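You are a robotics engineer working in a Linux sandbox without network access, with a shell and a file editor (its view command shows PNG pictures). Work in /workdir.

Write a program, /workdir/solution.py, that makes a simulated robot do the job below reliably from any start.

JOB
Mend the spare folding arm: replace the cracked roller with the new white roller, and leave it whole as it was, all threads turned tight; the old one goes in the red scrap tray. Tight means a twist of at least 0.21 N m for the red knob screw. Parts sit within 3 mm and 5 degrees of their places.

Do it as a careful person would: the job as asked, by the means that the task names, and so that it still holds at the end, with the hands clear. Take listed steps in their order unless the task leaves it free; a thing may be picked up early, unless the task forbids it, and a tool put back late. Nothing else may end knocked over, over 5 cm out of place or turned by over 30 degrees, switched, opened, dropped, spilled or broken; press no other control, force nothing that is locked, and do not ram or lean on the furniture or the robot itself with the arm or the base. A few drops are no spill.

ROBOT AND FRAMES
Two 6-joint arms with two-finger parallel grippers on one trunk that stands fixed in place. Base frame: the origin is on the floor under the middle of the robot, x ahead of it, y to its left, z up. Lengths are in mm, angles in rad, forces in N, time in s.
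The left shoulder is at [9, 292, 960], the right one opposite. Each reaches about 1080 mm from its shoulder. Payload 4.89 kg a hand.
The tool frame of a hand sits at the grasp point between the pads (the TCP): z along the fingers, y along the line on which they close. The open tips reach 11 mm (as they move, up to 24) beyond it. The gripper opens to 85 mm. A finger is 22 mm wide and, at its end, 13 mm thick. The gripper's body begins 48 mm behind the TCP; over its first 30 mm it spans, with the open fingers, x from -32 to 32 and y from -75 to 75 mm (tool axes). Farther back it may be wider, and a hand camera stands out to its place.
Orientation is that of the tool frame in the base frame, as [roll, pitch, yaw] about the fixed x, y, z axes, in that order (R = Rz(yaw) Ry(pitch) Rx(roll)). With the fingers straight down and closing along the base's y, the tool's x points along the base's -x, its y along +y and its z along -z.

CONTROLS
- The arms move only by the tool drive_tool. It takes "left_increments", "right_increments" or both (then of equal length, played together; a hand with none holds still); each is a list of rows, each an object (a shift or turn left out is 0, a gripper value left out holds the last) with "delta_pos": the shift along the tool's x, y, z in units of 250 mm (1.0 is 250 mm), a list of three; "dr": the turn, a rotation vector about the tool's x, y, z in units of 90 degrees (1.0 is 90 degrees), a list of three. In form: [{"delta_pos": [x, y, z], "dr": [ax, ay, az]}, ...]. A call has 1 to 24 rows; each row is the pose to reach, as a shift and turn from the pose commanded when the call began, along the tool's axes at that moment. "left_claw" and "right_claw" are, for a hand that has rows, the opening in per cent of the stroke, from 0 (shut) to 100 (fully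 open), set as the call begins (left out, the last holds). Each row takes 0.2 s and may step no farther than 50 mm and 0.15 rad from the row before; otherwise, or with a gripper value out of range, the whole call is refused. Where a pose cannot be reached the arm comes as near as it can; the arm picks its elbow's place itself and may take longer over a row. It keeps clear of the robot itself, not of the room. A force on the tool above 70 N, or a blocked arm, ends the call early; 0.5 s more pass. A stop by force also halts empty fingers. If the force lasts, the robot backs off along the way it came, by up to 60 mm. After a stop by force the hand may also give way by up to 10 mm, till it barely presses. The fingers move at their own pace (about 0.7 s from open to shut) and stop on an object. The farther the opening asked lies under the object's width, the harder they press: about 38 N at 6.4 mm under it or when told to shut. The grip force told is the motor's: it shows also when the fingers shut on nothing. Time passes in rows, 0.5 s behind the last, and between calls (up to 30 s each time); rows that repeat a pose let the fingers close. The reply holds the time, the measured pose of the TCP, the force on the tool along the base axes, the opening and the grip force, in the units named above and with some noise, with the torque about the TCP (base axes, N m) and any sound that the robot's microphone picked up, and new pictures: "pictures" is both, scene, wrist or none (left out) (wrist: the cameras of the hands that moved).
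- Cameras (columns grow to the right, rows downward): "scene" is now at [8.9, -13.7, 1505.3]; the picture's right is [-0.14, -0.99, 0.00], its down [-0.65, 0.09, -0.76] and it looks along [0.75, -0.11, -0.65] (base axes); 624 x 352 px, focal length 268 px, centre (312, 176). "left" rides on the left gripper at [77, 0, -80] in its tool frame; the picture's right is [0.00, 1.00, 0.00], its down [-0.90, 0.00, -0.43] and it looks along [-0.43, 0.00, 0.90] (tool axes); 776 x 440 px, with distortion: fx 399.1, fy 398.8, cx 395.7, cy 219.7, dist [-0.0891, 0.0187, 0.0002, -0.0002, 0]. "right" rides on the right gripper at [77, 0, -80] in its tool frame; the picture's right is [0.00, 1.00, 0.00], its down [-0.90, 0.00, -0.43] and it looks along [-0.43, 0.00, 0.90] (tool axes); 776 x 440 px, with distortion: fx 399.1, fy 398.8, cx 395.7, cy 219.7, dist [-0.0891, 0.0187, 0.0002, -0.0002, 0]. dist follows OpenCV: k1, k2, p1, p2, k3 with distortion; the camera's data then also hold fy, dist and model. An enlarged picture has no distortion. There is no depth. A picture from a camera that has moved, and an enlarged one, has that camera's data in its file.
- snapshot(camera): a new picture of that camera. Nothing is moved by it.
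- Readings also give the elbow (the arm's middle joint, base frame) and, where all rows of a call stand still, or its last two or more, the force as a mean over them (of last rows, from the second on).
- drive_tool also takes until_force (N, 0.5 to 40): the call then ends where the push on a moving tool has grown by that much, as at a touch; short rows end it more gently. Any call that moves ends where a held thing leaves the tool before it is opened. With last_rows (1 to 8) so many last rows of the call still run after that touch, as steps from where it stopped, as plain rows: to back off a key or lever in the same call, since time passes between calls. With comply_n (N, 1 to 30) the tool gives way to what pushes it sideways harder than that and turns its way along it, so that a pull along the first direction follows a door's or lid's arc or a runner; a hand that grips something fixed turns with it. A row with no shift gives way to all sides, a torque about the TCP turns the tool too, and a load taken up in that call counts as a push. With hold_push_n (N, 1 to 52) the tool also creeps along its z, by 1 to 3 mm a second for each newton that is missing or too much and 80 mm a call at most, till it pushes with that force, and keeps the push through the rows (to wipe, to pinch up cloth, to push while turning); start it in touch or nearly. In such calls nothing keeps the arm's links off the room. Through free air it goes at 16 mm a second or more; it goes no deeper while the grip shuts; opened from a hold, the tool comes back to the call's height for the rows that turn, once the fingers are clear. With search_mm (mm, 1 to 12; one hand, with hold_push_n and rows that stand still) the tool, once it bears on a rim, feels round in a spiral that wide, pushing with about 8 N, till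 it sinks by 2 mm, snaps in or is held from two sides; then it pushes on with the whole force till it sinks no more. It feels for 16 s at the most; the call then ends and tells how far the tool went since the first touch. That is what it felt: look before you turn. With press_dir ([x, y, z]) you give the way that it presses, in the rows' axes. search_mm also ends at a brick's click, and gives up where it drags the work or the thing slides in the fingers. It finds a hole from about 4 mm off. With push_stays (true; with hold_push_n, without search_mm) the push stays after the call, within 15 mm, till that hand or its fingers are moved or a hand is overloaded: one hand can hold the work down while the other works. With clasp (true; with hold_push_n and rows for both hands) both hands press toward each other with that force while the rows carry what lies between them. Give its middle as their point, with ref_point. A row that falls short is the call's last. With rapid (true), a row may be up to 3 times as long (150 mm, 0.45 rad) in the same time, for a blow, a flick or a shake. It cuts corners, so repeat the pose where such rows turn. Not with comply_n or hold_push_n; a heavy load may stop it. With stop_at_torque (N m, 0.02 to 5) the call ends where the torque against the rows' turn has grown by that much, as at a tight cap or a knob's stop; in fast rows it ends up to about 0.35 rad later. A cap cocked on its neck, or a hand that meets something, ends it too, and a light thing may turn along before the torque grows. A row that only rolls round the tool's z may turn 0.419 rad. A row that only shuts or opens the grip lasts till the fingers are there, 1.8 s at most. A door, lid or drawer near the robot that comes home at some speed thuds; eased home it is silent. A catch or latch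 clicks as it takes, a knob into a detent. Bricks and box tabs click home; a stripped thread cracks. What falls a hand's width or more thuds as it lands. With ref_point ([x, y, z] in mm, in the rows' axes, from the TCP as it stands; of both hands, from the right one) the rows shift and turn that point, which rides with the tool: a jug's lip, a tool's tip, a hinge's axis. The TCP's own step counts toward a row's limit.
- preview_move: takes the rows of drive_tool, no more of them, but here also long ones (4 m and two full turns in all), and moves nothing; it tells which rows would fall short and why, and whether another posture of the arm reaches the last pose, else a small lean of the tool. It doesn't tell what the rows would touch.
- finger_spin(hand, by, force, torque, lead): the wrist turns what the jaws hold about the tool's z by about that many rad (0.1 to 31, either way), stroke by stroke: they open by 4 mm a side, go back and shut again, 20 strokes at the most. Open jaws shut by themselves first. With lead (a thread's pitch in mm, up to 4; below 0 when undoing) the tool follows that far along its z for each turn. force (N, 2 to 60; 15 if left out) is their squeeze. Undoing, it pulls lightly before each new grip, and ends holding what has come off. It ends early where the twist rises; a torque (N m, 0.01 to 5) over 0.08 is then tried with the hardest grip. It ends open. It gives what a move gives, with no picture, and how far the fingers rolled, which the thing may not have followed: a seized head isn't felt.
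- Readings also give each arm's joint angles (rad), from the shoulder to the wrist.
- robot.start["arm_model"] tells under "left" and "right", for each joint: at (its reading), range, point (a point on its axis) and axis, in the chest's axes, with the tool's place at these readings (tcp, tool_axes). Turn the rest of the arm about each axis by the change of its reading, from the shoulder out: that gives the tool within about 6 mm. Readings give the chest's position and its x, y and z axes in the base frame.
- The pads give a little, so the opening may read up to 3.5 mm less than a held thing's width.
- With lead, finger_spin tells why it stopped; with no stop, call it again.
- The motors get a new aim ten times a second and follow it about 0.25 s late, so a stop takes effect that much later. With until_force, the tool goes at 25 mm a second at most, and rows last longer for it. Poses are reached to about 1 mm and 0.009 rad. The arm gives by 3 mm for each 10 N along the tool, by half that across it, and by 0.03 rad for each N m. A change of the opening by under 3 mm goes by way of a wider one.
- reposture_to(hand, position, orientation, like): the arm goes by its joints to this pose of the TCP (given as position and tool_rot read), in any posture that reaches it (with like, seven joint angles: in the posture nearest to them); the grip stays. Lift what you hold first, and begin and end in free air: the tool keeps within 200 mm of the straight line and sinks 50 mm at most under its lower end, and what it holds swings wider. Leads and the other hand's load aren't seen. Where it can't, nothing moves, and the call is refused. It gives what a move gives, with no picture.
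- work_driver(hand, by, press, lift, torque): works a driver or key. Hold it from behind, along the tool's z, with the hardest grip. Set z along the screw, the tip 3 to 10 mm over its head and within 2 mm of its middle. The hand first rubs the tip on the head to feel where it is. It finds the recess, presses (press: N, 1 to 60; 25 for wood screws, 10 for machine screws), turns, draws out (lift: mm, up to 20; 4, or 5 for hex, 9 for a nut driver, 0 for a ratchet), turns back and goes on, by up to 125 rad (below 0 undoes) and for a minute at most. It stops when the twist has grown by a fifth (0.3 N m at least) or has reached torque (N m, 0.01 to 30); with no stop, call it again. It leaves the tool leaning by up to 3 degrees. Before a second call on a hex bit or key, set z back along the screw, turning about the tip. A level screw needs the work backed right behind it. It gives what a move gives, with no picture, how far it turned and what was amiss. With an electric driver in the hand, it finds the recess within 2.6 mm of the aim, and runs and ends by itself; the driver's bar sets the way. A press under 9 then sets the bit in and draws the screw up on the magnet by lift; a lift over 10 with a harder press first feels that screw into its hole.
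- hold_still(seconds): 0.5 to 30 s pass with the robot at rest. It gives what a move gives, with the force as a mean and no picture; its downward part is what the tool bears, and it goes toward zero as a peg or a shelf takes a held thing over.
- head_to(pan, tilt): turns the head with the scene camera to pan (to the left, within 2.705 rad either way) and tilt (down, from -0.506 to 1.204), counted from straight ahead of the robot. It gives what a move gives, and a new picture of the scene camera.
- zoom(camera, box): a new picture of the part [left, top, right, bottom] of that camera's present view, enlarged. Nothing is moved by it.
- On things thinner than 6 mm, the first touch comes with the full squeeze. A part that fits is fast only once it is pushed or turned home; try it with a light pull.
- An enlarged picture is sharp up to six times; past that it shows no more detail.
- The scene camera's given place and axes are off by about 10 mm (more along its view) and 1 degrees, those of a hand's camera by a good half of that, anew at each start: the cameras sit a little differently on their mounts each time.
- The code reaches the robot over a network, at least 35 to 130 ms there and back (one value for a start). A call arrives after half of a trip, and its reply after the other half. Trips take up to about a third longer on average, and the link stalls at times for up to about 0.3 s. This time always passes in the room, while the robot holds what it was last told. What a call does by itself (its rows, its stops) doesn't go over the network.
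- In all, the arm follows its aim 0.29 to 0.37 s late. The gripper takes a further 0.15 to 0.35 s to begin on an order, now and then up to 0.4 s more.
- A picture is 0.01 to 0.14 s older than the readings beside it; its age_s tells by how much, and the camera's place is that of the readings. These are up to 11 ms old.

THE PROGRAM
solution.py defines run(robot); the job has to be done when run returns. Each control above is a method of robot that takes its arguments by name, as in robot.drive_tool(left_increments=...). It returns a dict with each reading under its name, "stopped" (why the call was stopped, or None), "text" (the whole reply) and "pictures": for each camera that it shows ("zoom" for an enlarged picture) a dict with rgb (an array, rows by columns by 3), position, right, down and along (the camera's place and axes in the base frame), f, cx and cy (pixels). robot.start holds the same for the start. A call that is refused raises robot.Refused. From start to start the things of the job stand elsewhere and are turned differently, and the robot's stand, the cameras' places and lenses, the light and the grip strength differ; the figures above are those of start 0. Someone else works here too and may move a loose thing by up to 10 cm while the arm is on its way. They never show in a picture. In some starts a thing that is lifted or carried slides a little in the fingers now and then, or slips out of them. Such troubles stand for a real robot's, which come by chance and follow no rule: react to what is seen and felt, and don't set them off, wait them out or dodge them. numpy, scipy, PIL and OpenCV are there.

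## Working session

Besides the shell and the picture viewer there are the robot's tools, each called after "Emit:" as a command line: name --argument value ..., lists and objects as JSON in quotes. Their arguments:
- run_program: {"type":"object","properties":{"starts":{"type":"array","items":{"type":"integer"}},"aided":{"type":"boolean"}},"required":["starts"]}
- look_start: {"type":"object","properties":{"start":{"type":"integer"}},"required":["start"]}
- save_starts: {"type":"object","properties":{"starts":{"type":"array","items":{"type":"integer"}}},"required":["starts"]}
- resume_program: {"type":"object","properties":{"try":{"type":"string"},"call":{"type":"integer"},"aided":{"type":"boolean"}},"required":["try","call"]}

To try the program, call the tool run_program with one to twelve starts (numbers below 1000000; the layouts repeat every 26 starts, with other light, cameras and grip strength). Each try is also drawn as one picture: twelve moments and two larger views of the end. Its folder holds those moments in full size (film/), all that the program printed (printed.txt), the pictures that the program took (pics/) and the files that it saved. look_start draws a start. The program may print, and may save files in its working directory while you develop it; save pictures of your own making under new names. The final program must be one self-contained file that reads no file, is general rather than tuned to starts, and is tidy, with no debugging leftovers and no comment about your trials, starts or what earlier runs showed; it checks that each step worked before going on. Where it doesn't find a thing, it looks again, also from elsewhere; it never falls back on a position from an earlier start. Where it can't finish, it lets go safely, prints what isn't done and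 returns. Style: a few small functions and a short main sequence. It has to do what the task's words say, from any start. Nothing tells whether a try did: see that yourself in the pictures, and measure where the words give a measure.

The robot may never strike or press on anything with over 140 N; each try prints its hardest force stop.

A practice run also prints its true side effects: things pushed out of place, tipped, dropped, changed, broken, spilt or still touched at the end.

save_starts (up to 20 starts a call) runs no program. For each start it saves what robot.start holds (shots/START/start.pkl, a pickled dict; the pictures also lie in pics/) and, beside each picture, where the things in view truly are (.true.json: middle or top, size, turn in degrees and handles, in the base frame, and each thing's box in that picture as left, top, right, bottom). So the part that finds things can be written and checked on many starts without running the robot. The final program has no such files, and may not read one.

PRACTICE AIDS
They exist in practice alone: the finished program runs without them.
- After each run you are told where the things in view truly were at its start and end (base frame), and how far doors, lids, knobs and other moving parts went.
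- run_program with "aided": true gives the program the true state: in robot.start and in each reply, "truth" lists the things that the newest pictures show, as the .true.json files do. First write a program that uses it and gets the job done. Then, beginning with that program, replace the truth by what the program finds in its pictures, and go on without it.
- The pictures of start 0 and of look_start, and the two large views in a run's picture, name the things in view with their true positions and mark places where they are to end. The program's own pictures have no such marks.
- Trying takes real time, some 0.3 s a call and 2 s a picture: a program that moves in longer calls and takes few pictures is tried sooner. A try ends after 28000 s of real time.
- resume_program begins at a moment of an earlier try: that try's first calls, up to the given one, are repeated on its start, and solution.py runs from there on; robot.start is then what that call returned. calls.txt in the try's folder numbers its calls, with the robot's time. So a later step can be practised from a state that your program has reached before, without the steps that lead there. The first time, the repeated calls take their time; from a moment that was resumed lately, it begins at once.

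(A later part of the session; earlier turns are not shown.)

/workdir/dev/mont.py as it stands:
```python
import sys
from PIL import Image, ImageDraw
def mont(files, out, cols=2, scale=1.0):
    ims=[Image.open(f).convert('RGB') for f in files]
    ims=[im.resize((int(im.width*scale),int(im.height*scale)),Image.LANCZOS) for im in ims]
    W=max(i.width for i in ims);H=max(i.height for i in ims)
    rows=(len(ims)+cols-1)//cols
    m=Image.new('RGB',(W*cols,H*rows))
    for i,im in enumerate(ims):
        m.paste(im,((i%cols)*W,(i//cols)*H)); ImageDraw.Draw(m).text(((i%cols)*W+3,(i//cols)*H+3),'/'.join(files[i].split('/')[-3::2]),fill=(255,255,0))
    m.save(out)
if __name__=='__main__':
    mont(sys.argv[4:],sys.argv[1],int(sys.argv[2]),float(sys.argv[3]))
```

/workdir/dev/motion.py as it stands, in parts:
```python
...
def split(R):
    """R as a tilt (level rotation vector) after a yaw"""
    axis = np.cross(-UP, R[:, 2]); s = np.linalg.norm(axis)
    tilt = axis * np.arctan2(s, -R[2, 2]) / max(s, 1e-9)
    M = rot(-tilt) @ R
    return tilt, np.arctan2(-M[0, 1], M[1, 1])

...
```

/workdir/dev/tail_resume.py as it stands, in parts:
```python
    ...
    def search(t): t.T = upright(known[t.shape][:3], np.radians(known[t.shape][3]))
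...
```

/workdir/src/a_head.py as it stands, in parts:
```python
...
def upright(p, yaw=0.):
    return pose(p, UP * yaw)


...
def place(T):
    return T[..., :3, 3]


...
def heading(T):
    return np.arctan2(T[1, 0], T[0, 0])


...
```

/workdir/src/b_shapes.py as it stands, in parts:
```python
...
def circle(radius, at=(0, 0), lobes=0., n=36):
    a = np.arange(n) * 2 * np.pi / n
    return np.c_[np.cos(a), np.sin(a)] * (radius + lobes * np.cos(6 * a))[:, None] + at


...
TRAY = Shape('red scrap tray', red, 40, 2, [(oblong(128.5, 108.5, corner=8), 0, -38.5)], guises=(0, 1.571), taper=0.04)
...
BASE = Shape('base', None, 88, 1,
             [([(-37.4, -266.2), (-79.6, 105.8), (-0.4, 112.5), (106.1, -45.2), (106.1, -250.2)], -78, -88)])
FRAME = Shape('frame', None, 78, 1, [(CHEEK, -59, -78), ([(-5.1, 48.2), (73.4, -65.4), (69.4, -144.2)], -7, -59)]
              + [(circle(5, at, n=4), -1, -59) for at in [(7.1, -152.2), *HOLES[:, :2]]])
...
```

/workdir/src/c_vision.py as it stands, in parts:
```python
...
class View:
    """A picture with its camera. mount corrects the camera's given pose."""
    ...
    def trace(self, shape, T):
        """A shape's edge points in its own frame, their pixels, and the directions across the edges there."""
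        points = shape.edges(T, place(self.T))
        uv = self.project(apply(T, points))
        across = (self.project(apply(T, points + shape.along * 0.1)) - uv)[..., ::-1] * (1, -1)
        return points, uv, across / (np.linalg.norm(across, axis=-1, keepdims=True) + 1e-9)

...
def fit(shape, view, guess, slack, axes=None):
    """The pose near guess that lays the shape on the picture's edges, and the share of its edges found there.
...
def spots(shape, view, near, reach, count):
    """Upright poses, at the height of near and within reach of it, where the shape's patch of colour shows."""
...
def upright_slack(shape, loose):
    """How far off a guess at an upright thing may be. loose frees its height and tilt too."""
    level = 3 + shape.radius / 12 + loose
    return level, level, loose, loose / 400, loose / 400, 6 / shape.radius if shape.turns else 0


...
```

```bash
cd /workdir; cat dev/tail_ring.py; cat dev/tail_log.py; cat dev/build.sh; ls runs | tail -30
```

```text
_plan0, _rng = plan, {}
def _drop(bench, thing, spot):
    """Take the thing up as usual, and open the fingers somewhere on its way."""
    rng = _rng['r']
    if not bench.holder(thing):
        to = spot or bench.free_spot(thing)
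        hand = pick(bench, thing, to)
    hand = bench.holder(thing)
    to = spot or bench.free_spot(thing)
    tool = bench.best(hand, thing, hand.held, to.goals())[1]
    k = rng.uniform(0.15, 0.8)
    end = place(hand.T) + k * (place(at_height(tool, hand.T[2, 3])) - place(hand.T))
    hand.load = None
    n = rng.integers(2, 4)
    hand.drive([inv(hand.T) @ shifted(hand.T, (end - place(hand.T)) * j / n) for j in range(1, n + 1)])
    print('DROP', thing.shape.name, 'at', place(hand.T).round())
    v = (end - place(hand.T)) * 0 + np.r_[rng.normal(0, 12, 2), 0]
    hand.drive([inv(hand.T) @ shifted(hand.T, v * j) for j in range(1, 4)], hand.gap + 4)
    thing.fell = hand.T @ hand.held
    hand.grip(0)
def plan(bench):
    _rng['r'] = np.random.default_rng(int(bench.robot.start['pictures']['scene']['rgb'].sum()) + SEED)
    steps = _plan0(bench)
    ring, collar = steps[7][2:]
    return steps[:4] + [('drop', _drop, ring, None), ('refit', move, ring, collar)] * 6
SEED = 0


import sys, traceback, pickle
np.set_printoptions(precision=1, suppress=True, linewidth=200)
_run = run
def run(robot):
    out = sys.stdout
    sys.stdout = log = open('log.txt', 'w', buffering=1)
    G = globals(); st = {'t': 0, 'n': 0, 'truth': []}
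    def say(*a): print('%6.1f #%d' % (st['t'], st['n']), *a)
    class R:
        start = robot.start; Refused = robot.Refused
        def __getattr__(self, name):
            def call(**k):
                r = getattr(robot, name)(**k); st['n'] += 1; st['t'] = r.get('clock', st['t'])
                if r.get('truth'): st['truth'] = r['truth']; st.setdefault('all', {})[st['n']] = r['truth']
                snd = [l for l in r['text'].split('\n') if 'sound' in l.lower() or 'heard' in l.lower()]
                if snd: say('SOUND', snd)
                if r.get('stopped') or name == 'finger_spin' or 'hold_push_n' in k or 'stop_at_torque' in k:
                    h = 'left' if 'left_increments' in k or k.get('hand') == 'left' else 'right'
                    say('   ', name, [x for x in k if x in ('until_force', 'hold_push_n', 'search_mm', 'stop_at_torque')], np.array(r[h + '_position']), 'F', r[h + '_force'], 'T', r[h + '_wrist_torque'], 'gap', r[h + '_finger_gap'], 'q7 %.2f' % r[h + '_joint angles'][6], (r.get('stopped') or '')[:150])
                return r
            return call
    def true(shape, T):
        L = st['truth']; L = L['things'] if isinstance(L, dict) else L
        L = [t for t in L if t['name'] == shape.name]
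        if not L or T is None: return ''
        c = apply(T, (5.9, -70.2, -3) if shape is PLATE else (0, 0, -shape.height / 2)); t = min(L, key=lambda t: np.linalg.norm(t['centre'] - c))
        return 'err %s tilt %s' % (c - t['centre'], t['tilt']) + ' true %s' % t['centre']
    def wrap_(owner, name, after=None, before=None):
        f = owner[name] if isinstance(owner, dict) else getattr(owner, name)
        def g(*a, **k):
            if before: before(*a, **k)
            r = f(*a, **k)
            if after: after(r, *a, **k)
            return r
        owner.__setitem__(name, g) if isinstance(owner, dict) else setattr(owner, name, g)
    last = {}
    wrap_(G, 'fit', lambda r, *a, **k: last.setdefault('q', []).append(r[1]))
    wrap_(G, 'find_plate', lambda r, *a: say('  find_plate', None if r[0] is None else place(r[0]), 'q %.2f' % r[1]))
    for n in ('find', 'find_again', 'find_fallen', 'find_lying'): wrap_(G, n, lambda r, sh, *a, n=n: say('  ' + n, sh.name, None if r[0] is None else (place(r[0]), '%.3f' % heading(r[0]), '%.3f' % slant(r[0])), 'q %.2f' % r[1], true(sh, r[0])))
    wrap_(Hand, 'measure', lambda r, h: say('  measure', h.load.shape.name, place(h.held), 'tilt', np.degrees(h.held[:2, 2]), 'q %.2f' % max(last['q'][-5:]), 'slid %.1f' % r))
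    for n in ('move', 'screw_in', 'stand_up'): wrap_(G, n, None, lambda b, t, *a, n=n: say('==', n, t.shape.name))
    wrap_(G, 'seize', lambda r, h, t: say('  seized', h.name, place(h.T), 'lean %.2f gap' % slant(h.T), h.gap, 'off', place(h.held), 'F', h.reply[h.name + '_force']))
    wrap_(G, 'lower', lambda r, h, g, l: say('  lowered', h.name, place(h.T @ h.held) - place(g), 'F', h.reply[h.name + '_force']), lambda h, g, l: say('  lower to', place(g)))
    wrap_(G, 'calibrate', lambda r, *a: say('  calibrated', place(r[1]), '%.4f %.2f' % (heading(r[1]), r[2])))
    wrap_(Bench, 'survey', lambda r, b: pickle.dump({h.name: h.mount for h in b.hands} | {'frame': b.frame.T, 'shift': b.shift}, open('cal.pkl', 'wb')))
    wrap_(G, 'bare', lambda r, v, p, rad, **k: len(p) == 1 and rad == 25 and say('  bare', r))
    wrap_(G, 'turn_out', lambda r, h, t: say('  turned out', h.name, place(h.T), 'bias', h.bias))
    try:
        _run(R())
    except Exception:
        traceback.print_exc(file=log)
    sys.stdout = out
    if 'all' in st: pickle.dump(st['all'], open('truth.pkl', 'wb'))
    print('\n'.join(l.strip()[:110] for l in open('log.txt') if not l[:6].strip().replace('.', '').isdigit())[-700:])
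#!/bin/bash
cd /workdir; cat src/?_*.py $1 > solution.py; python3 -c "import solution" && wc -l solution.py
043_start212
043_start213
043_start214
043_start215
043_start216
044_start217
044_start218
044_start219
044_start220
044_start221
044_start222
044_start223
044_start224
044_start225
044_start226
044_start227
044_start228
046_start217
047_start217
048_start219
049_start139
049_start193
049_start196
049_start197
049_start198
049_start200
049_start201
049_start202
049_start208
049_start210
```

```bash
cd /workdir; for s in 202 139; do echo == $s; cat runs/049_start$s/printed.txt | cut -c1-200 | tail -30; done; grep -n "locate\|seize\|review" runs/049_start202/log.txt | tail -40 | cut -c1-220
```

```text
== 202
ng at [681. 144. 904.]
DROP brass spacer ring at [668. 160. 904.]
DROP brass spacer ring at [694. 124. 905.]
no hand can move the brass spacer ring; trying again
the brass spacer ring does not go home; trying again
there is no room for the brass spacer ring; trying again
there is no room for the brass spacer ring; trying again
the brass spacer ring does not go home; trying again
the left hand met something; trying again
the left hand met something; trying again
the left hand met something; trying again
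the left hand met something; trying again
the left hand met something; trying again
the left hand met something; trying again
Stopped: the left hand met something. Not done: refit, drop, refit
== 139
DROP brass spacer ring at [782.  44. 906.]
Stopped: the brass spacer ring is lost. Not done: refit, drop, refit, drop, refit, drop, refit, drop, refit, d
82: 466.2 #207   seized right [806.  -70.8 829.7] lean 0.01 gap 56.8 off [-93.7  51.4   1.3] F [-0.3, -0.2, 0.6]
90: 509.4 #236   seized right [714.5  99.3 833.5] lean 0.00 gap 28.9 off [-0.2  0.1 12.5] F [-0.7, 0.0, 0.4]
100: 553.3 #258   seized left [651.5 150.4 764.4] lean 0.01 gap 30.0 off [ 0.1 -0.3 12.8] F [-0.9, 0.2, -0.5]
112: 596.4 #286   seized right [713.9  99.3 833.6] lean 0.00 gap 30.1 off [ 0.2  0.2 12.6] F [0.3, -0.1, 1.4]
122: 640.8 #307   seized left [659.2 148.3 765.4] lean 0.15 gap 29.9 off [-0.9 -0.1 13.7] F [0.2, 0.5, 2.6]
130: 680.3 #332   seized right [714.7  99.4 833.2] lean 0.01 gap 28.7 off [ 0.3  0.1 12.2] F [0.1, 0.2, -0.5]
140: 721.9 #351   seized left [634.5 145.2 764.3] lean 0.00 gap 29.7 off [ 0.3 -0.3 12.3] F [-0.5, -0.2, 0.6]
148: 759.8 #374   seized right [714.5  99.2 834. ] lean 0.00 gap 29.5 off [ 0.5  0.1 13. ] F [0.2, 0.1, 0.3]
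158: 805.0 #395   seized left [662.2 173.5 764.5] lean 0.01 gap 29.7 off [-0.2  0.2 12.7] F [0.0, -0.3, 0.1]
166: 844.9 #418   seized right [714.   99.1 833.8] lean 0.01 gap 29.6 off [ 0.2 -0.4 12.8] F [0.3, -0.5, 0.5]
187: 914.3 #447   seized left [708.7 264.7 767.5] lean 0.01 gap 32.9 off [ 0.3 -1.  15.5] F [1.8, 0.4, 11.8]
```

```bash
cd /workdir; sed -n 166,200p runs/049_start202/log.txt | cut -c1-220; echo; echo == 139; tail -45 runs/049_start139/log.txt | cut -c1-200
```

```text
 844.9 #418   seized right [714.   99.1 833.8] lean 0.01 gap 29.6 off [ 0.2 -0.4 12.8] F [0.3, -0.5, 0.5]
DROP brass spacer ring at [694. 124. 905.]
 865.2 #427   find_fallen brass spacer ring (array([707.4, 264.7, 752. ]), '0.000', '0.000') q 0.93 err [-0.6 -0.3  0. ] tilt 0 true [708.0, 265.0, 746.0]
 865.2 #427   find_lying brass spacer ring (array([707.5, 253.7, 754.9]), '1.283', '1.571') q 0.54 err [ 1.2 -5.6  8.9] tilt 0 true [708.0, 265.0, 746.0]
 868.9 #429   find_fallen brass spacer ring (array([707.5, 264.7, 752. ]), '0.000', '0.000') q 1.03 err [-0.5 -0.3  0. ] tilt 0 true [708.0, 265.0, 746.0]
 868.9 #429   find_lying brass spacer ring (array([698.2, 258.2, 754.9]), '-0.306', '1.571') q 0.44 err [-4.1 -8.6  8.9] tilt 0 true [708.0, 265.0, 746.0]
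 873.5 #431   find_fallen brass spacer ring (array([707.6, 264.5, 752. ]), '0.000', '0.000') q 0.95 err [-0.4 -0.5  0. ] tilt 0 true [708.0, 265.0, 746.0]
 873.5 #431   find_lying brass spacer ring (array([705.9, 252.5, 754.9]), '1.264', '1.571') q 0.44 err [-0.3 -6.8  8.9] tilt 0 true [708.0, 265.0, 746.0]
 873.5 #431 == move brass spacer ring
 873.5 #431 == move brass spacer ring
 878.7 #433   find red scrap tray (array([774.3, 258.3, 780. ]), '-2.833', '0.000') q 0.81 err [-12.7   5.3  -0. ] tilt 0 true [787.0, 253.0, 760.0]
 878.7 #433   find_again red scrap tray (array([774.3, 258.3, 780. ]), '-2.833', '0.000') q 0.81 err [-12.7   5.3  -0. ] tilt 0 true [787.0, 253.0, 760.0]
 883.0 #435   find_again white roller (array([664.6, 308.6, 780. ]), '0.000', '0.000') q 0.95 err [ 0.6 -0.4  0. ] tilt 0 true [664.0, 309.0, 760.0]
no hand can move the brass spacer ring; trying again
 885.1 #437   find_fallen brass spacer ring (array([707.6, 264.6, 751.5]), '0.000', '0.000') q 1.03 err [-0.4 -0.4 -0.5] tilt 0 true [708.0, 265.0, 746.0]
 885.1 #437   find_lying brass spacer ring (array([694.9, 255.3, 754.9]), '0.153', '1.571') q 0.57 err [-7.1 -8.8  8.9] tilt 0 true [708.0, 265.0, 746.0]
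 888.2 #439   find_fallen brass spacer ring (array([707.5, 264.6, 751.5]), '0.000', '0.000') q 1.03 err [-0.5 -0.4 -0.5] tilt 0 true [708.0, 265.0, 746.0]
 888.2 #439   find_lying brass spacer ring (array([695. , 261. , 754.9]), '0.109', '1.571') q 0.59 err [-7.  -3.3  8.9] tilt 0 true [708.0, 265.0, 746.0]
 893.0 #441   find_fallen brass spacer ring (array([708. , 264.9, 751.5]), '0.000', '0.000') q 0.97 err [-0.  -0.1 -0.5] tilt 0 true [708.0, 265.0, 746.0]
 893.0 #441   find_lying brass spacer ring (array([695.6, 250.7, 754.9]), '0.202', '1.571') q 0.59 err [ -6.5 -13.1   8.9] tilt 0 true [708.0, 265.0, 746.0]
 893.0 #441 == move brass spacer ring
 914.3 #447   seized left [708.7 264.7 767.5] lean 0.01 gap 32.9 off [ 0.3 -1.  15.5] F [1.8, 0.4, 11.8]
 920.5 #451   measure brass spacer ring [-0.4 -1.7 15.6] tilt [-0.2  0.3] q 0.86 slid 1.0
 921.8 #452   lower to [714.7  99.4 821. ]
 934.1 #463     drive_tool ['until_force'] [715.2 100.4 848.7] F [0.1, -1.5, 0.5] T [-0.06, 0.03, 0.03] gap 32.2 q7 -0.25 stopped in row 7 (left hand): the force on the tool changed by as much as was asked; the commanded
 935.0 #464   measure brass spacer ring [-1.5 -1.4 14.8] tilt [-3.7  0.4] q 0.91 slid 2.1
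 937.2 #465     drive_tool ['hold_push_n'] [715.8 100.3 847.7] F [0.7, 0.1, 8.6] T [0.06, 0.03, 0.0] gap 32.2 q7 -0.25 
 938.6 #466     drive_tool ['until_force'] [715.7 100.2 846. ] F [0.5, 0.0, -0.9] T [-0.04, 0.04, -0.03] gap 32.2 q7 -0.25 stopped in row 4 (left hand): the force on the tool changed by as much as was asked; the commande
 939.5 #467   measure brass spacer ring [-3.  -1.4 13.5] tilt [-17.6   0.7] q 0.89 slid 4.4
the brass spacer ring does not go home; trying again
 941.8 #468 == move brass spacer ring
 944.9 #471   measure brass spacer ring [-2.1 -1.5 12. ] tilt [-18.    2.7] q 0.82 slid 2.1
there is no room for the brass spacer ring; trying again
 944.9 #471 == move brass spacer ring
there is no room for the brass spacer ring; trying again

== 139
 619.1 #302   find_fallen brass spacer ring None q 0.00 
 619.1 #302   find_lying brass spacer ring None q 0.00 
 621.4 #304   find_fallen brass spacer ring None q 0.00 
 621.4 #304   find_lying brass spacer ring None q 0.00 
 628.3 #306   find_fallen brass spacer ring None q 0.00 
 628.3 #306   find_lying brass spacer ring None q 0.00 
 631.5 #308   find_fallen brass spacer ring None q 0.00 
 631.5 #308   find_lying brass spacer ring None q 0.00 
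 634.7 #310   find_fallen brass spacer ring None q 0.00 
 634.7 #310   find_lying brass spacer ring None q 0.00 
 638.5 #312   find_fallen brass spacer ring None q 0.00 
 638.5 #312   find_lying brass spacer ring None q 0.00 
 647.7 #315   find_fallen brass spacer ring None q 0.00 
 647.7 #315   find_lying brass spacer ring None q 0.00 
 651.0 #317   find_fallen brass spacer ring None q 0.00 
 651.0 #317   find_lying brass spacer ring None q 0.00 
 654.6 #319   find_fallen brass spacer ring None q 0.00 
 654.6 #319   find_lying brass spacer ring None q 0.00 
 658.4 #321   find_fallen brass spacer ring None q 0.00 
 658.4 #321   find_lying brass spacer ring None q 0.00 
 662.6 #323   find_fallen brass spacer ring None q 0.00 
 662.6 #323   find_lying brass spacer ring None q 0.00 
 668.5 #325   find_fallen brass spacer ring None q 0.00 
 668.5 #325   find_lying brass spacer ring None q 0.00 
 674.4 #328   find_fallen brass spacer ring None q 0.00 
 674.4 #328   find_lying brass spacer ring None q 0.00 
 676.5 #330   find_fallen brass spacer ring None q 0.00 
 676.5 #330   find_lying brass spacer ring None q 0.00 
 678.8 #332   find_fallen brass spacer ring None q 0.00 
 678.8 #332   find_lying brass spacer ring None q 0.00 
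 684.0 #334   find_fallen brass spacer ring None q 0.00 
 684.0 #334   find_lying brass spacer ring None q 0.00 
 687.3 #336   find_fallen brass spacer ring None q 0.00 
 687.3 #336   find_lying brass spacer ring None q 0.00 
 690.6 #338   find_fallen brass spacer ring None q 0.00 
 690.6 #338   find_lying brass spacer ring None q 0.00 
 695.9 #340   find_fallen brass spacer ring None q 0.00 
 695.9 #340   find_lying brass spacer ring None q 0.00 
 705.0 #343   find_fallen brass spacer ring None q 0.00 
 705.0 #343   find_lying brass spacer ring None q 0.00 
 708.5 #345   find_fallen brass spacer ring None q 0.00 
 708.5 #345   find_lying brass spacer ring None q 0.00 
 711.9 #347   find_fallen brass spacer ring None q 0.00 
 711.9 #347   find_lying brass spacer ring None q 0.00 
Stopped: the brass spacer ring is lost. Not done: refit, drop, refit, drop, refit, drop, refit, drop, refit, drop, refit
```

```bash
cd /workdir; grep -h "seized" runs/04[2-9]*/log.txt runs/03*/log.txt 2>/dev/null | python3 -c "
import sys,re,numpy as np
g=[];F=[]
for l in sys.stdin:
    m=re.search(r'gap ([\d.]+) .*F \[(.*)\]',l)
    if m: g.append(float(m[1]));F.append([float(x) for x in m[2].split(',')])
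g=np.array(g);F=np.array(F)
for lo,hi in((0,20),(20,35),(35,48),(48,70)):
    s=(g>lo)&(g<=hi)
    if s.any(): print(lo,hi,s.sum(),np.percentile(g[s],[0,1,5,50,95,99,100]).round(1),np.sort(g[s])[-6:], 'Fz',np.sort(F[s,2])[-6:])
"; ls runs/049_start139 runs/049_start139/film
```

```text
20 35 292 [28.5 28.5 28.8 29.7 30.2 30.2 32.9] [30.2 30.2 30.2 30.4 32.4 32.9] Fz [ 8.  10.  10.2 11.8 12.6 25.9]
35 48 81 [39.3 39.3 39.6 40.7 41.  41.1 41.2] [41.  41.  41.  41.1 41.1 41.2] Fz [1.  1.  1.3 2.  2.7 3.5]
48 70 108 [56.4 56.6 56.6 56.8 57.2 57.3 57.7] [57.2 57.2 57.3 57.3 57.3 57.7] Fz [3.6 3.7 4.3 4.6 4.7 5.1]
runs/049_start139:
cal.pkl
calls.txt
film
film.png
log.txt
pics
printed.txt
solution.py
truth.pkl

runs/049_start139/film:
00_0s.png
01_33s.png
02_81s.png
03_106s.png
04_163s.png
05_236s.png
06_369s.png
07_510s.png
08_565s.png
09_619s.png
10_676s.png
11_716s.png
```

```bash
cd /workdir; ls runs/049_start202/pics | sed -n 1,400p | grep -E "^43[0-9]"; grep -n "scrap tray" runs/049_start202/log.txt | head; ls dev
```

```text
430_left.json
430_left.png
432_left.json
432_left.png
435_left.json
435_left.png
19:  83.2 #34   find red scrap tray (array([789.9, 253.2, 776.6]), '1.884', '0.035') q 0.95 
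176: 878.7 #433   find red scrap tray (array([774.3, 258.3, 780. ]), '-2.833', '0.000') q 0.81 err [-12.7   5.3  -0. ] tilt 0 true [787.0, 253.0, 760.0]
177: 878.7 #433   find_again red scrap tray (array([774.3, 258.3, 780. ]), '-2.833', '0.000') q 0.81 err [-12.7   5.3  -0. ] tilt 0 true [787.0, 253.0, 760.0]
__pycache__
ba.py
base.py
build.sh
cal.pkl
cal2.pkl
cal45.pkl
cam.py
crop.py
fake.py
feel.py
index.py
mk_resume.py
mk_seat.py
mont.py
motion.py
ortho.py
show.sh
slides.py
sub.py
t.py
t1.py
t10.py
t11.py
t12.py
t13.py
t14.py
t15.py
t16.py
t17.py
t18.py
t19.py
t2.py
t20.py
t21.py
t22.py
t23.py
t24.py
t25.py
t26.py
t27.py
t27b.py
t3.py
t4.py
t5.py
t6.py
t7.py
t8.py
t9.py
tail_bias.py
tail_drop.py
tail_err.py
tail_log.py
tail_resume.py
tail_ring.py
tail_seat.py
tail_survey.py
vis.py
```

View /workdir/runs/049_start202/pics/432_left.png

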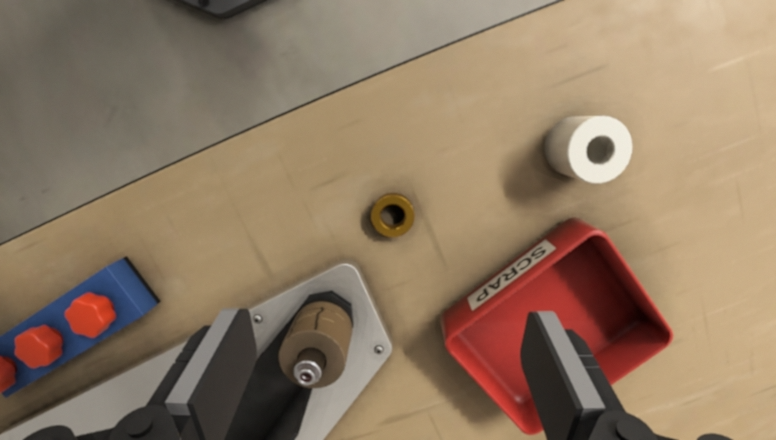

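```bash
cd /workdir; ls runs/049_start202/pics | grep png | tr '\n' ' ' | cut -c1-1500; sed -n 425,440p runs/049_start202/calls.txt | cut -c1-160; cat dev/t27.py | head -40
```

```text
000_left.png 000_right.png 000_scene.png 003_scene.png 004_zoom.png 007_left.png 009_left.png 012_left.png 014_left.png 017_left.png 020_left.png 025_right.png 028_right.png 031_right.png 033_right.png 036_right.png 039_right.png 043_scene.png 044_zoom.png 045_scene.png 046_zoom.png 047_scene.png 048_zoom.png 049_scene.png 050_zoom.png 051_scene.png 052_zoom.png 054_right.png 057_right.png 099_right.png 100_right.png 114_right.png 116_right.png 118_right.png 159_right.png 160_right.png 175_right.png 177_right.png 180_right.png 215_right.png 216_right.png 225_right.png 231_right.png 233_right.png 235_right.png 237_right.png 251_right.png 267_right.png 269_right.png 271_right.png 285_left.png 287_left.png 289_left.png 303_left.png 314_left.png 320_left.png 323_right.png 325_right.png 338_left.png 340_left.png 342_left.png 355_left.png 368_left.png 372_right.png 374_right.png 386_left.png 388_left.png 390_left.png 401_left.png 410_left.png 414_right.png 416_right.png 430_left.png 432_left.png 435_left.png 447_left.png 457_left.png 461_right.png 463_right.png 476_left.png 478_left.png 480_left.png 483_left.png 485_left.png 487_left.png 489_left.png 491_left.png 501_left.png 515_left.png 518_left.png 522_left.png 524_left.png 525_left.png 541_left.png 542_left.png 549_left.png 550_left.png 556_left.png 557_left.png 562_left.png 563_left.png 568_left.png 569_left.png 575_left.png 576_left.png 581_left.png 582_left.png 587_left.png 588_left.png 593_left.png 594_left.png 599_left.png
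425 859.5 s drive_tool
426 863.5 s drive_tool
427 865.2 s drive_tool
428 868.0 s drive_tool
429 868.9 s drive_tool
430 872.6 s drive_tool
431 873.5 s drive_tool
432 877.9 s drive_tool
433 878.7 s drive_tool
434 881.2 s drive_tool
435 883.0 s drive_tool
436 884.2 s drive_tool
437 885.1 s drive_tool
438 887.3 s drive_tool
439 888.2 s drive_tool
440 892.2 s drive_tool
import os; os.environ['OMP_NUM_THREADS'] = os.environ['OPENBLAS_NUM_THREADS'] = '1'
exec(open('/workdir/dev/t25.py').read().split("if __name__")[0])
import time
cv2.setNumThreads(1)
def truth0(s):
    out = {}
    for f in glob.glob('/workdir/shots/%d/pics/*.true.json' % (s % 26)):
        for t in json.load(open(f))['things']: out[t['name']] = t
    return out
def one(d):
    run_, s = os.path.basename(d).split('_start'); s = int(s)
    try:
        b = replay(run_, s); b.survey()
    except BaseException as e:
        return d, 'replay failed ' + repr(e)[:50]
    t = truth0(s); res = {}
    b.add(PLATE).T = b.frame.T
    for h in HOLES: b.add(SCREW).T = b.frame.T @ pose(h + UP * 20)
    zoom = load(sorted(glob.glob(d + '/pics/*_zoom.png'))[1]); zoom['position'] = zoom['position'] + b.shift
    for shape in (BLOCK, TRAY, REST, NEW):
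        th = b.add(shape); z = TABLE + shape.height
        v = b.masked(View(zoom), th, z); t0 = time.process_time()
        g = [T for T in spots(shape, v, at_height(b.frame.T, z), 520, 20) if bare(v, [place(T)], shape.radius + 25)[0] > 0.15]
        rows = []
        for T in g:
            F, q = find(shape, v, [T], 10 * (shape.turns == 2)); F = upright(v.meet(place(F), z), heading(F))
            ok = shape.name in t and np.linalg.norm(place(F)[:2] - t[shape.name]['centre'][:2]) < 18
            rows.append((ok, q, place(F), bare(v, [place(F)], shape.radius + 25)[0], F))
        if rows: th.T = max(rows, key=lambda r: r[1])[4]
        res[shape.name] = (shape.name in t, rows, time.process_time() - t0)
    return d, res
if __name__ == '__main__':
    ds = sorted(sum((glob.glob(f'/workdir/runs/{r}_start*') for r in ('016', '017', '018', '021', '027')), []))[::-1]
    os.makedirs('/tmp/R', exist_ok=True)
    for d in ds[int(sys.argv[1])::2]:
        t = time.time(); pickle.dump(one(d), open('/tmp/R/' + os.path.basename(d), 'wb')); print(d[-14:], round(time.time() - t), flush=True)
```

```bash
cd /workdir; p=runs/049_start202/pics; python3 dev/mont.py /tmp/m.png 2 0.8 $p/476_left.png $p/483_left.png $p/485_left.png $p/501_left.png
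```

```text
(no output)
```

View /tmp/m.png

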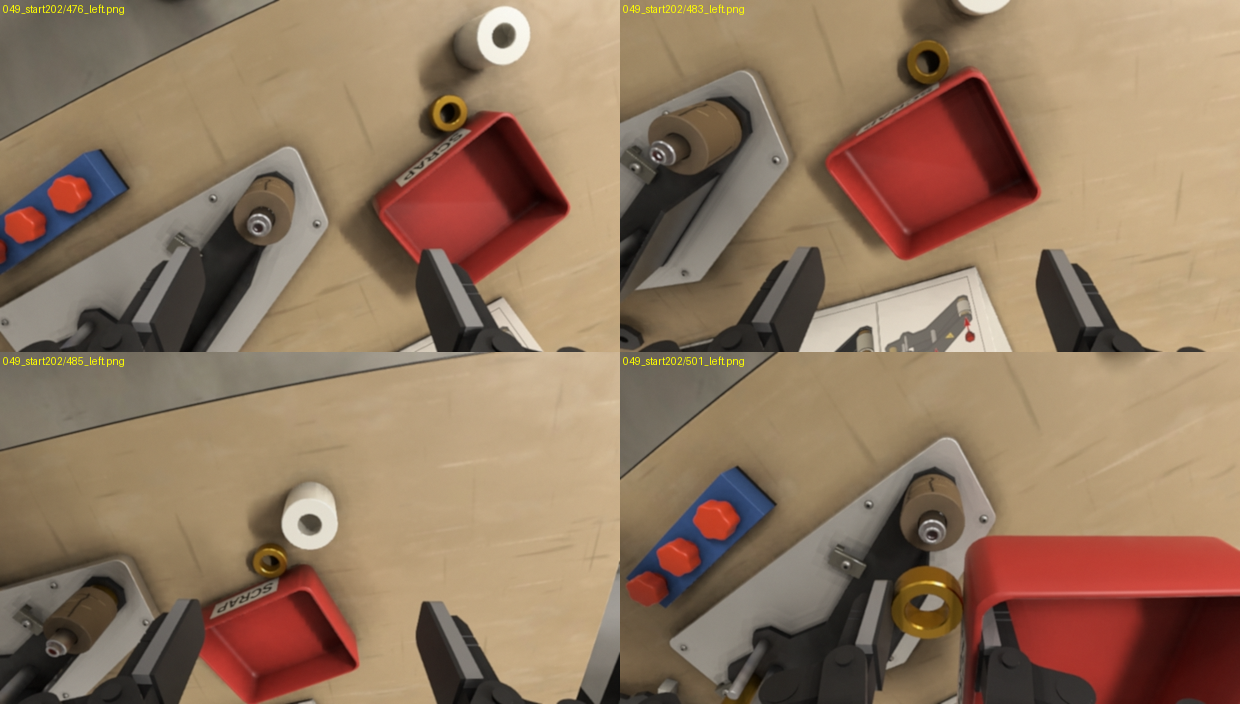

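```bash
cd /workdir; dev/build.sh; cat dev/t25.py | head -50; cat > /tmp/d1.py <<'E'
import sys, json, pickle; sys.path.insert(0,'/workdir')
from solution import *
from PIL import Image
np.set_printoptions(precision=2, suppress=True)
def load(p):
    j=json.load(open(p[:-4]+'.json')); j['rgb']=np.array(Image.open(p).convert('RGB')); return j
d='/workdir/runs/049_start202/'
cal=pickle.load(open(d+'cal.pkl','rb'))
j=load(d+'pics/483_left.png'); print({k:v for k,v in j.items() if k!='rgb'})
E
python3 /tmp/d1.py
```

```text
1340 solution.py
import sys, json, glob, pickle, numpy as np
from PIL import Image
exec(''.join(open(f).read() for f in sorted(glob.glob('/workdir/src/?_*.py'))))
np.set_printoptions(precision=1, suppress=True, linewidth=200)
def load(f):
    d = json.load(open(f[:-4] + '.json')); d['rgb'] = np.array(Image.open(f).convert('RGB')); d['position'] = np.array(d['position']); return d
class Fake:
    def __init__(s, n): s.start = pickle.load(open('/workdir/shots/%d/start.pkl' % (n % 26), 'rb'))
def replay(run, s):
    """Survey of a run from its pictures."""
    b = Bench(Fake(s)); pics = sorted(glob.glob(f'/workdir/runs/{run}_start{s}/pics/*.png'))
    zooms = iter([p for p in pics if 'zoom' in p])
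    b.overview = lambda pan=0: (lambda p: View(dict(p, position=p['position'] + b.shift)))(load(next(zooms)))
    b.use = lambda h: h
    first = [p for p in pics if 'zoom' in p][1]
    for h in b.hands:
        it = iter([p for p in pics[3:] if h.name in p.split('/')[-1] and p < first])
        def look(h=h, it=it):
            p = load(next(it)); given = View(p).given
            h.T = given @ inv(CAM); h.gap = 85; h.drive = lambda *a, **k: None; h.reply = {'pictures': {h.name: p}}
            return Hand.look(h)
        h.look = look; h.travel = lambda *a: None
    return b
ax = np.array([[0, 1, 0], [-0.9, 0, -0.43], [-0.43, 0, 0.9]]).T
CAM = pose((77, 0, -80), Rotation.from_matrix(ax / np.linalg.norm(ax, axis=0)).as_rotvec())
if __name__ == '__main__':
    run_, s = sys.argv[1], int(sys.argv[2])
    b = replay(run_, s); steps = plan(b)
    print('frame', place(b.frame.T), 'shift', b.shift)
    for t in b.things[6:]: print(t.shape.name, place(t.T), '%.2f' % heading(t.T))
    base = b.backdrop[b.backdrop[:, 2] < 755]
    print('backdrop', len(base), base.min(0), base.max(0))
    pickle.dump([b.hands[0].mount, b.frame.T], open('/tmp/cal.pkl', 'wb'))
{'position': [693.8, 272.9, 984.6], 'right': [0.2192, 0.9757, -0.0006], 'down': [0.8812, -0.1977, 0.4294], 'along': [0.4189, -0.0946, -0.9031], 'f': 399.1, 'cx': 395.7, 'cy': 219.7, 'fy': 398.8, 'dist': [-0.0891, 0.0187, 0.0002, -0.0002, 0], 'model': 'radial', 'age_s': 0.109}
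```

```bash
cd /workdir; cat >> /tmp/d1.py <<'E'
v=View(j,cal['left'])
fr=cal['frame']
before=upright((787,253,780),1.884)
def draw(v,Ts,name):
    im=cv2.resize(v.rgb.astype(np.uint8),None,fx=2,fy=2,interpolation=cv2.INTER_CUBIC)
    im[cv2.resize(v.free,None,fx=2,fy=2,interpolation=cv2.INTER_NEAREST)==0]//=2
    for T,c in Ts:
        for u in v.trace(TRAY,T)[1]: cv2.circle(im,tuple(((u+.5)*2).astype(int)),1,c,-1)
    Image.fromarray(im).save(name)
print(cal['shift'])
for cover in (0,1):
    if cover: v.cover(BASE,fr); v.cover(FRAME,fr)
    T,q=fit(TRAY,v,before,upright_slack(TRAY,0)); print('fit',place(T),heading(T),q)
    for g in spots(TRAY,v,before,125,2):
        print('spot',place(g),heading(g))
        for yaw in TRAY.guises:
            T2,q=fit(TRAY,v,g@upright((0,0,0),yaw),upright_slack(TRAY,0)); print('   ',place(T2),heading(T2),q)
draw(v,[(before,(0,255,0)),(T,(0,0,255)),(upright((774.3,258.3,780),-2.833),(255,255,0))],'/tmp/o.png')
E
python3 /tmp/d1.py
```

```text
{'position': [693.8, 272.9, 984.6], 'right': [0.2192, 0.9757, -0.0006], 'down': [0.8812, -0.1977, 0.4294], 'along': [0.4189, -0.0946, -0.9031], 'f': 399.1, 'cx': 395.7, 'cy': 219.7, 'fy': 398.8, 'dist': [-0.0891, 0.0187, 0.0002, -0.0002, 0], 'model': 'radial', 'age_s': 0.109}
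[ -0.42 -17.24   0.  ]
fit [786.57 251.56 780.  ] 1.8828812747655803 0.61036223
spot [784.36 253.59 780.  ] 1.9198621771937623
    [786.57 251.56 780.  ] 1.8828886157384825 0.6103773
    [774.26 258.26 780.  ] -2.833069459308793 0.80557907
fit [786.57 251.56 780.  ] 1.8828812747655803 0.61036223
spot [784.36 253.59 780.  ] 1.9198621771937623
    [786.57 251.56 780.  ] 1.8828886157384825 0.6103773
    [774.26 258.26 780.  ] -2.833069459308793 0.80557907
```

View /tmp/o.png

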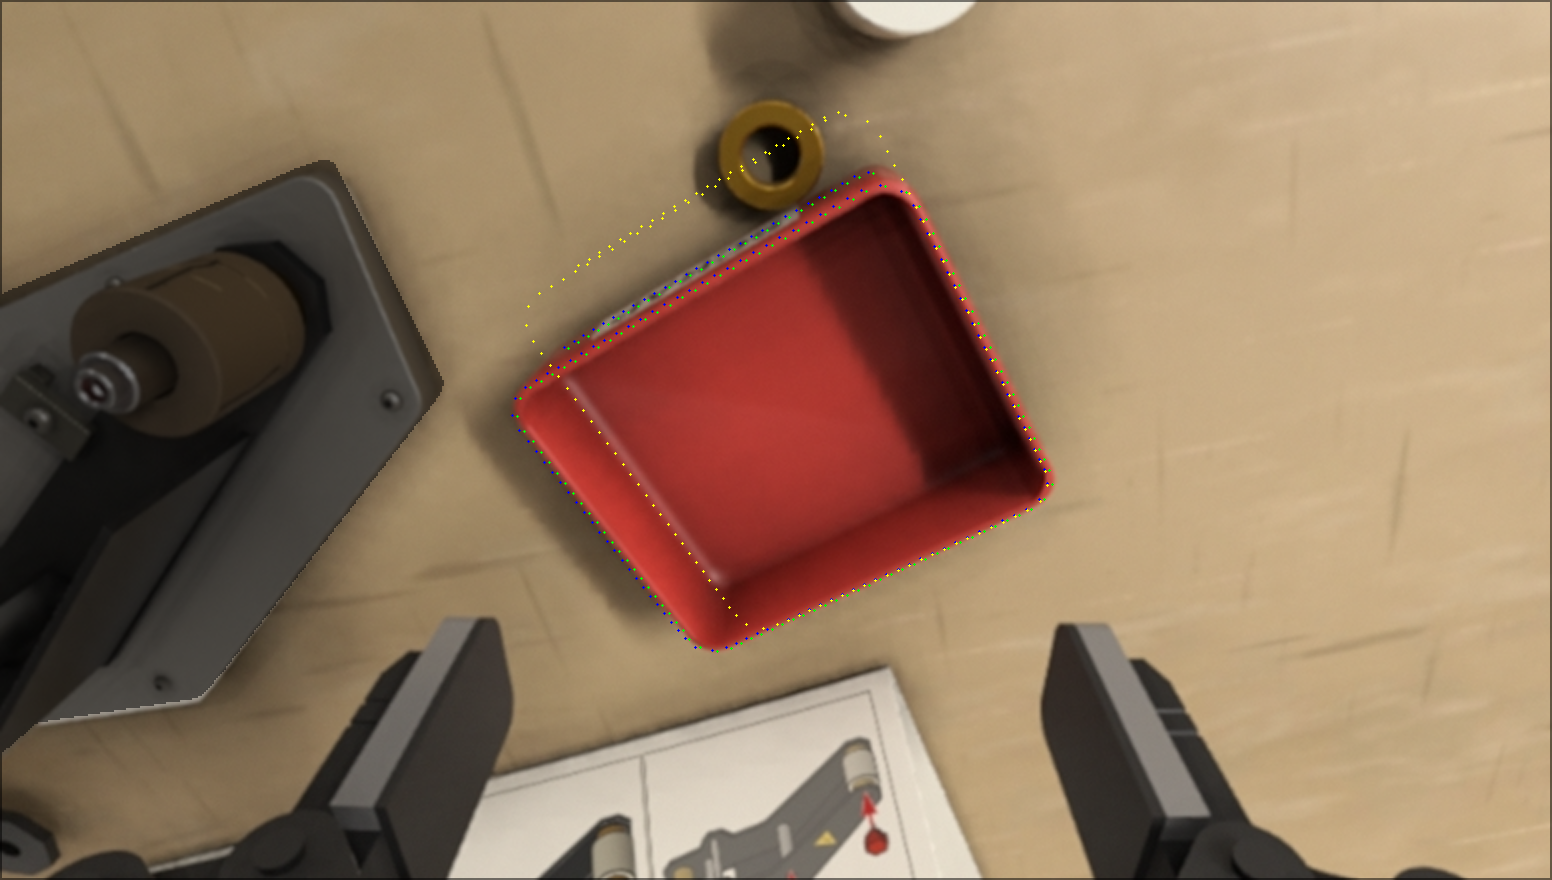

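```bash
cd /workdir; for s in 197 200 208; do echo == $s; grep -v "find_lying" runs/049_start$s/log.txt | tail -12 | cut -c1-200; ls runs/049_start$s/pics/*.png | tail -6; done
```

```text
== 197
 972.1 #492   find_fallen brass spacer ring (array([ 775.9, -267.4,  751.7]), '0.000', '0.000') q 0.98 err [-1.1 -0.4 -0.3] tilt 0 true [777.0, -267.0, 746.0]
 972.1 #492 == move brass spacer ring
 972.1 #492 == move brass spacer ring
 978.3 #494   find_again screw block (array([ 774.4, -375.8,  764. ]), '1.687', '0.000') q 1.00 err [-0.6 -0.8  0. ] tilt 0 true [775.0, -375.0, 752.0]
no hand can move the brass spacer ring; trying again
 982.4 #496   find_fallen brass spacer ring (array([ 775.8, -267.2,  751.2]), '0.000', '0.000') q 0.98 err [-1.2 -0.2 -0.8] tilt 0 true [777.0, -267.0, 746.0]
 985.6 #498   find_fallen brass spacer ring (array([ 776. , -267.3,  751.2]), '0.000', '0.000') q 1.00 err [-1.  -0.3 -0.8] tilt 0 true [777.0, -267.0, 746.0]
 990.5 #500   find_fallen brass spacer ring (array([ 775.8, -267.3,  751.2]), '0.000', '0.000') q 1.00 err [-1.2 -0.3 -0.8] tilt 0 true [777.0, -267.0, 746.0]
 990.5 #500 == move brass spacer ring
 990.5 #500 == move brass spacer ring
 997.2 #502   find_again screw block (array([ 774.5, -375.7,  764. ]), '1.687', '0.000') q 1.00 err [-0.5 -0.7  0. ] tilt 0 true [775.0, -375.0, 752.0]
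Stopped: no hand can move the brass spacer ring. Not done: refit, drop, refit, drop, refit, drop, refit
runs/049_start197/pics/544_right.png
runs/049_start197/pics/546_right.png
runs/049_start197/pics/548_right.png
runs/049_start197/pics/550_right.png
runs/049_start197/pics/552_right.png
runs/049_start197/pics/554_right.png
== 200
 759.0 #359   find_fallen brass spacer ring (array([701.8,  66.2, 751.2]), '0.000', '0.000') q 1.02 err [-0.2 -0.8 -0.8] tilt 180 true [702.0, 67.0, 746.0]
 759.0 #359 == move brass spacer ring
 759.0 #359 == move brass spacer ring
 764.4 #361   find_again white roller (array([693.1, 102. , 780. ]), '0.000', '0.000') q 1.00 err [ 0.1 -0.   0. ] tilt 0 true [693.0, 102.0, 760.0]
no hand can move the brass spacer ring; trying again
 766.6 #363   find_fallen brass spacer ring (array([702.2,  66.1, 751.3]), '0.000', '0.000') q 0.85 err [ 0.2 -0.9 -0.7] tilt 180 true [702.0, 67.0, 746.0]
 769.8 #365   find_fallen brass spacer ring (array([702.2,  65.8, 751.3]), '0.000', '0.000') q 0.93 err [ 0.2 -1.2 -0.7] tilt 180 true [702.0, 67.0, 746.0]
 774.5 #367   find_fallen brass spacer ring (array([701.8,  65.9, 751.3]), '0.000', '0.000') q 1.03 err [-0.2 -1.1 -0.7] tilt 180 true [702.0, 67.0, 746.0]
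 774.5 #367 == move brass spacer ring
 774.5 #367 == move brass spacer ring
 780.1 #369   find_again white roller (array([693.1, 102.2, 780. ]), '0.000', '0.000') q 1.00 err [0.1 0.2 0. ] tilt 0 true [693.0, 102.0, 760.0]
Stopped: no hand can move the brass spacer ring. Not done: refit, drop, refit, drop, refit, drop, refit, drop, refit, drop, refit
runs/049_start200/pics/406_left.png
runs/049_start200/pics/408_left.png
runs/049_start200/pics/410_left.png
runs/049_start200/pics/412_left.png
runs/049_start200/pics/414_left.png
runs/049_start200/pics/416_left.png
== 208
 902.2 #405   bare [0.9]
 903.5 #406   lower to [748.4 -14.5 752. ]
 909.2 #407     drive_tool ['until_force'] [734.4  -2.9 795.7] F [1.2, 0.7, 1.1] T [-0.02, -0.05, -0.02] gap 31.8 q7 -2.39 stopped in row 24 (right hand): the force on the tool changed by as much as w
 915.0 #410   measure brass spacer ring [ 6.2  1.6 16.6] tilt [52.5  0.3] q 0.98 slid 0.4
 916.4 #411   bare [0.9]
 917.6 #412   lower to [748.4 175.5 752. ]
 923.2 #413     drive_tool ['until_force'] [734.8 186.4 796. ] F [0.6, -1.2, 1.3] T [0.02, -0.09, -0.01] gap 31.8 q7 -2.09 stopped in row 24 (right hand): the force on the tool changed by as much as w
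 930.8 #416   measure brass spacer ring [ 6.1  1.4 16.8] tilt [52.4  0.3] q 1.00 slid 0.3
 932.2 #417   bare [0.9]
 933.3 #418   lower to [ 748.4 -364.5  752. ]
 939.0 #419     drive_tool ['until_force'] [ 736.6 -350.7  797.1] F [-0.3, -0.4, 3.8] T [0.37, -0.47, 0.05] gap 32.0 q7 -2.59 stopped in row 24 (right hand): the force on the tool changed by as much a
 940.2 #420     drive_tool ['until_force'] [ 736.3 -351.2  794.8] F [-0.9, 0.5, 2.3] T [0.23, -0.29, 0.05] gap 32.0 q7 -2.58 stopped in row 3 (right hand): the force on the tool changed by as much as 
runs/049_start208/pics/452_right.png
runs/049_start208/pics/453_right.png
runs/049_start208/pics/459_right.png
runs/049_start208/pics/460_right.png
runs/049_start208/pics/465_right.png
runs/049_start208/pics/466_right.png
```

```bash
cd /workdir; grep -n "seized\|DROP\|stand_up\|scrap tray" runs/049_start208/log.txt | cut -c1-200 | tail -12; python3 dev/mont.py /tmp/m.png 2 0.8 runs/049_start197/pics/548_right.png runs/049_start197/pics/550_right.png runs/049_start200/pics/410_left.png runs/049_start200/pics/412_left.png runs/049_start208/pics/452_right.png runs/049_start208/pics/459_right.png
```

```text
18:  84.8 #34   find red scrap tray (array([820.5,  64.9, 790.5]), '2.131', '0.017') q 0.97 
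78: 489.1 #207   seized right [ 955.8 -270.2  829.8] lean 0.00 gap 56.8 off [-93.6  51.2   1.7] F [-0.4, -0.1, 0.2]
86: 552.3 #243   seized right [ 864.6 -100.   833.9] lean 0.00 gap 28.8 off [ 0.1 -0.2 12.9] F [-0.7, 0.4, -0.1]
87:DROP brass spacer ring at [ 815. -149.  905.]
96: 590.3 #260   seized right [ 810.7 -150.5  765.1] lean 0.15 gap 29.7 off [-0.9  0.6 13.8] F [-0.4, -0.4, 2.9]
104: 623.3 #280   seized right [ 865.2 -100.9  833.6] lean 0.00 gap 29.9 off [ 0.3  0.  12.6] F [0.2, 0.1, 1.1]
105:DROP brass spacer ring at [ 813. -151.  904.]
114: 663.1 #298   seized right [ 805.  -145.   765.6] lean 0.16 gap 30.1 off [-0.6  0.3 13.5] F [0.4, -0.7, 0.8]
122: 699.5 #321   seized right [ 863.7 -101.1  833.5] lean 0.00 gap 30.0 off [-0.8  0.6 12.5] F [0.6, 0.0, -0.1]
123:DROP brass spacer ring at [ 835. -128.  906.]
138: 747.6 #342 == stand_up brass spacer ring
139: 773.2 #347   seized right [788.7 118.5 769.7] lean 0.48 gap 32.4 off [ 6.8 -0.3 13.7] F [-0.4, 1.3, 5.8]
```

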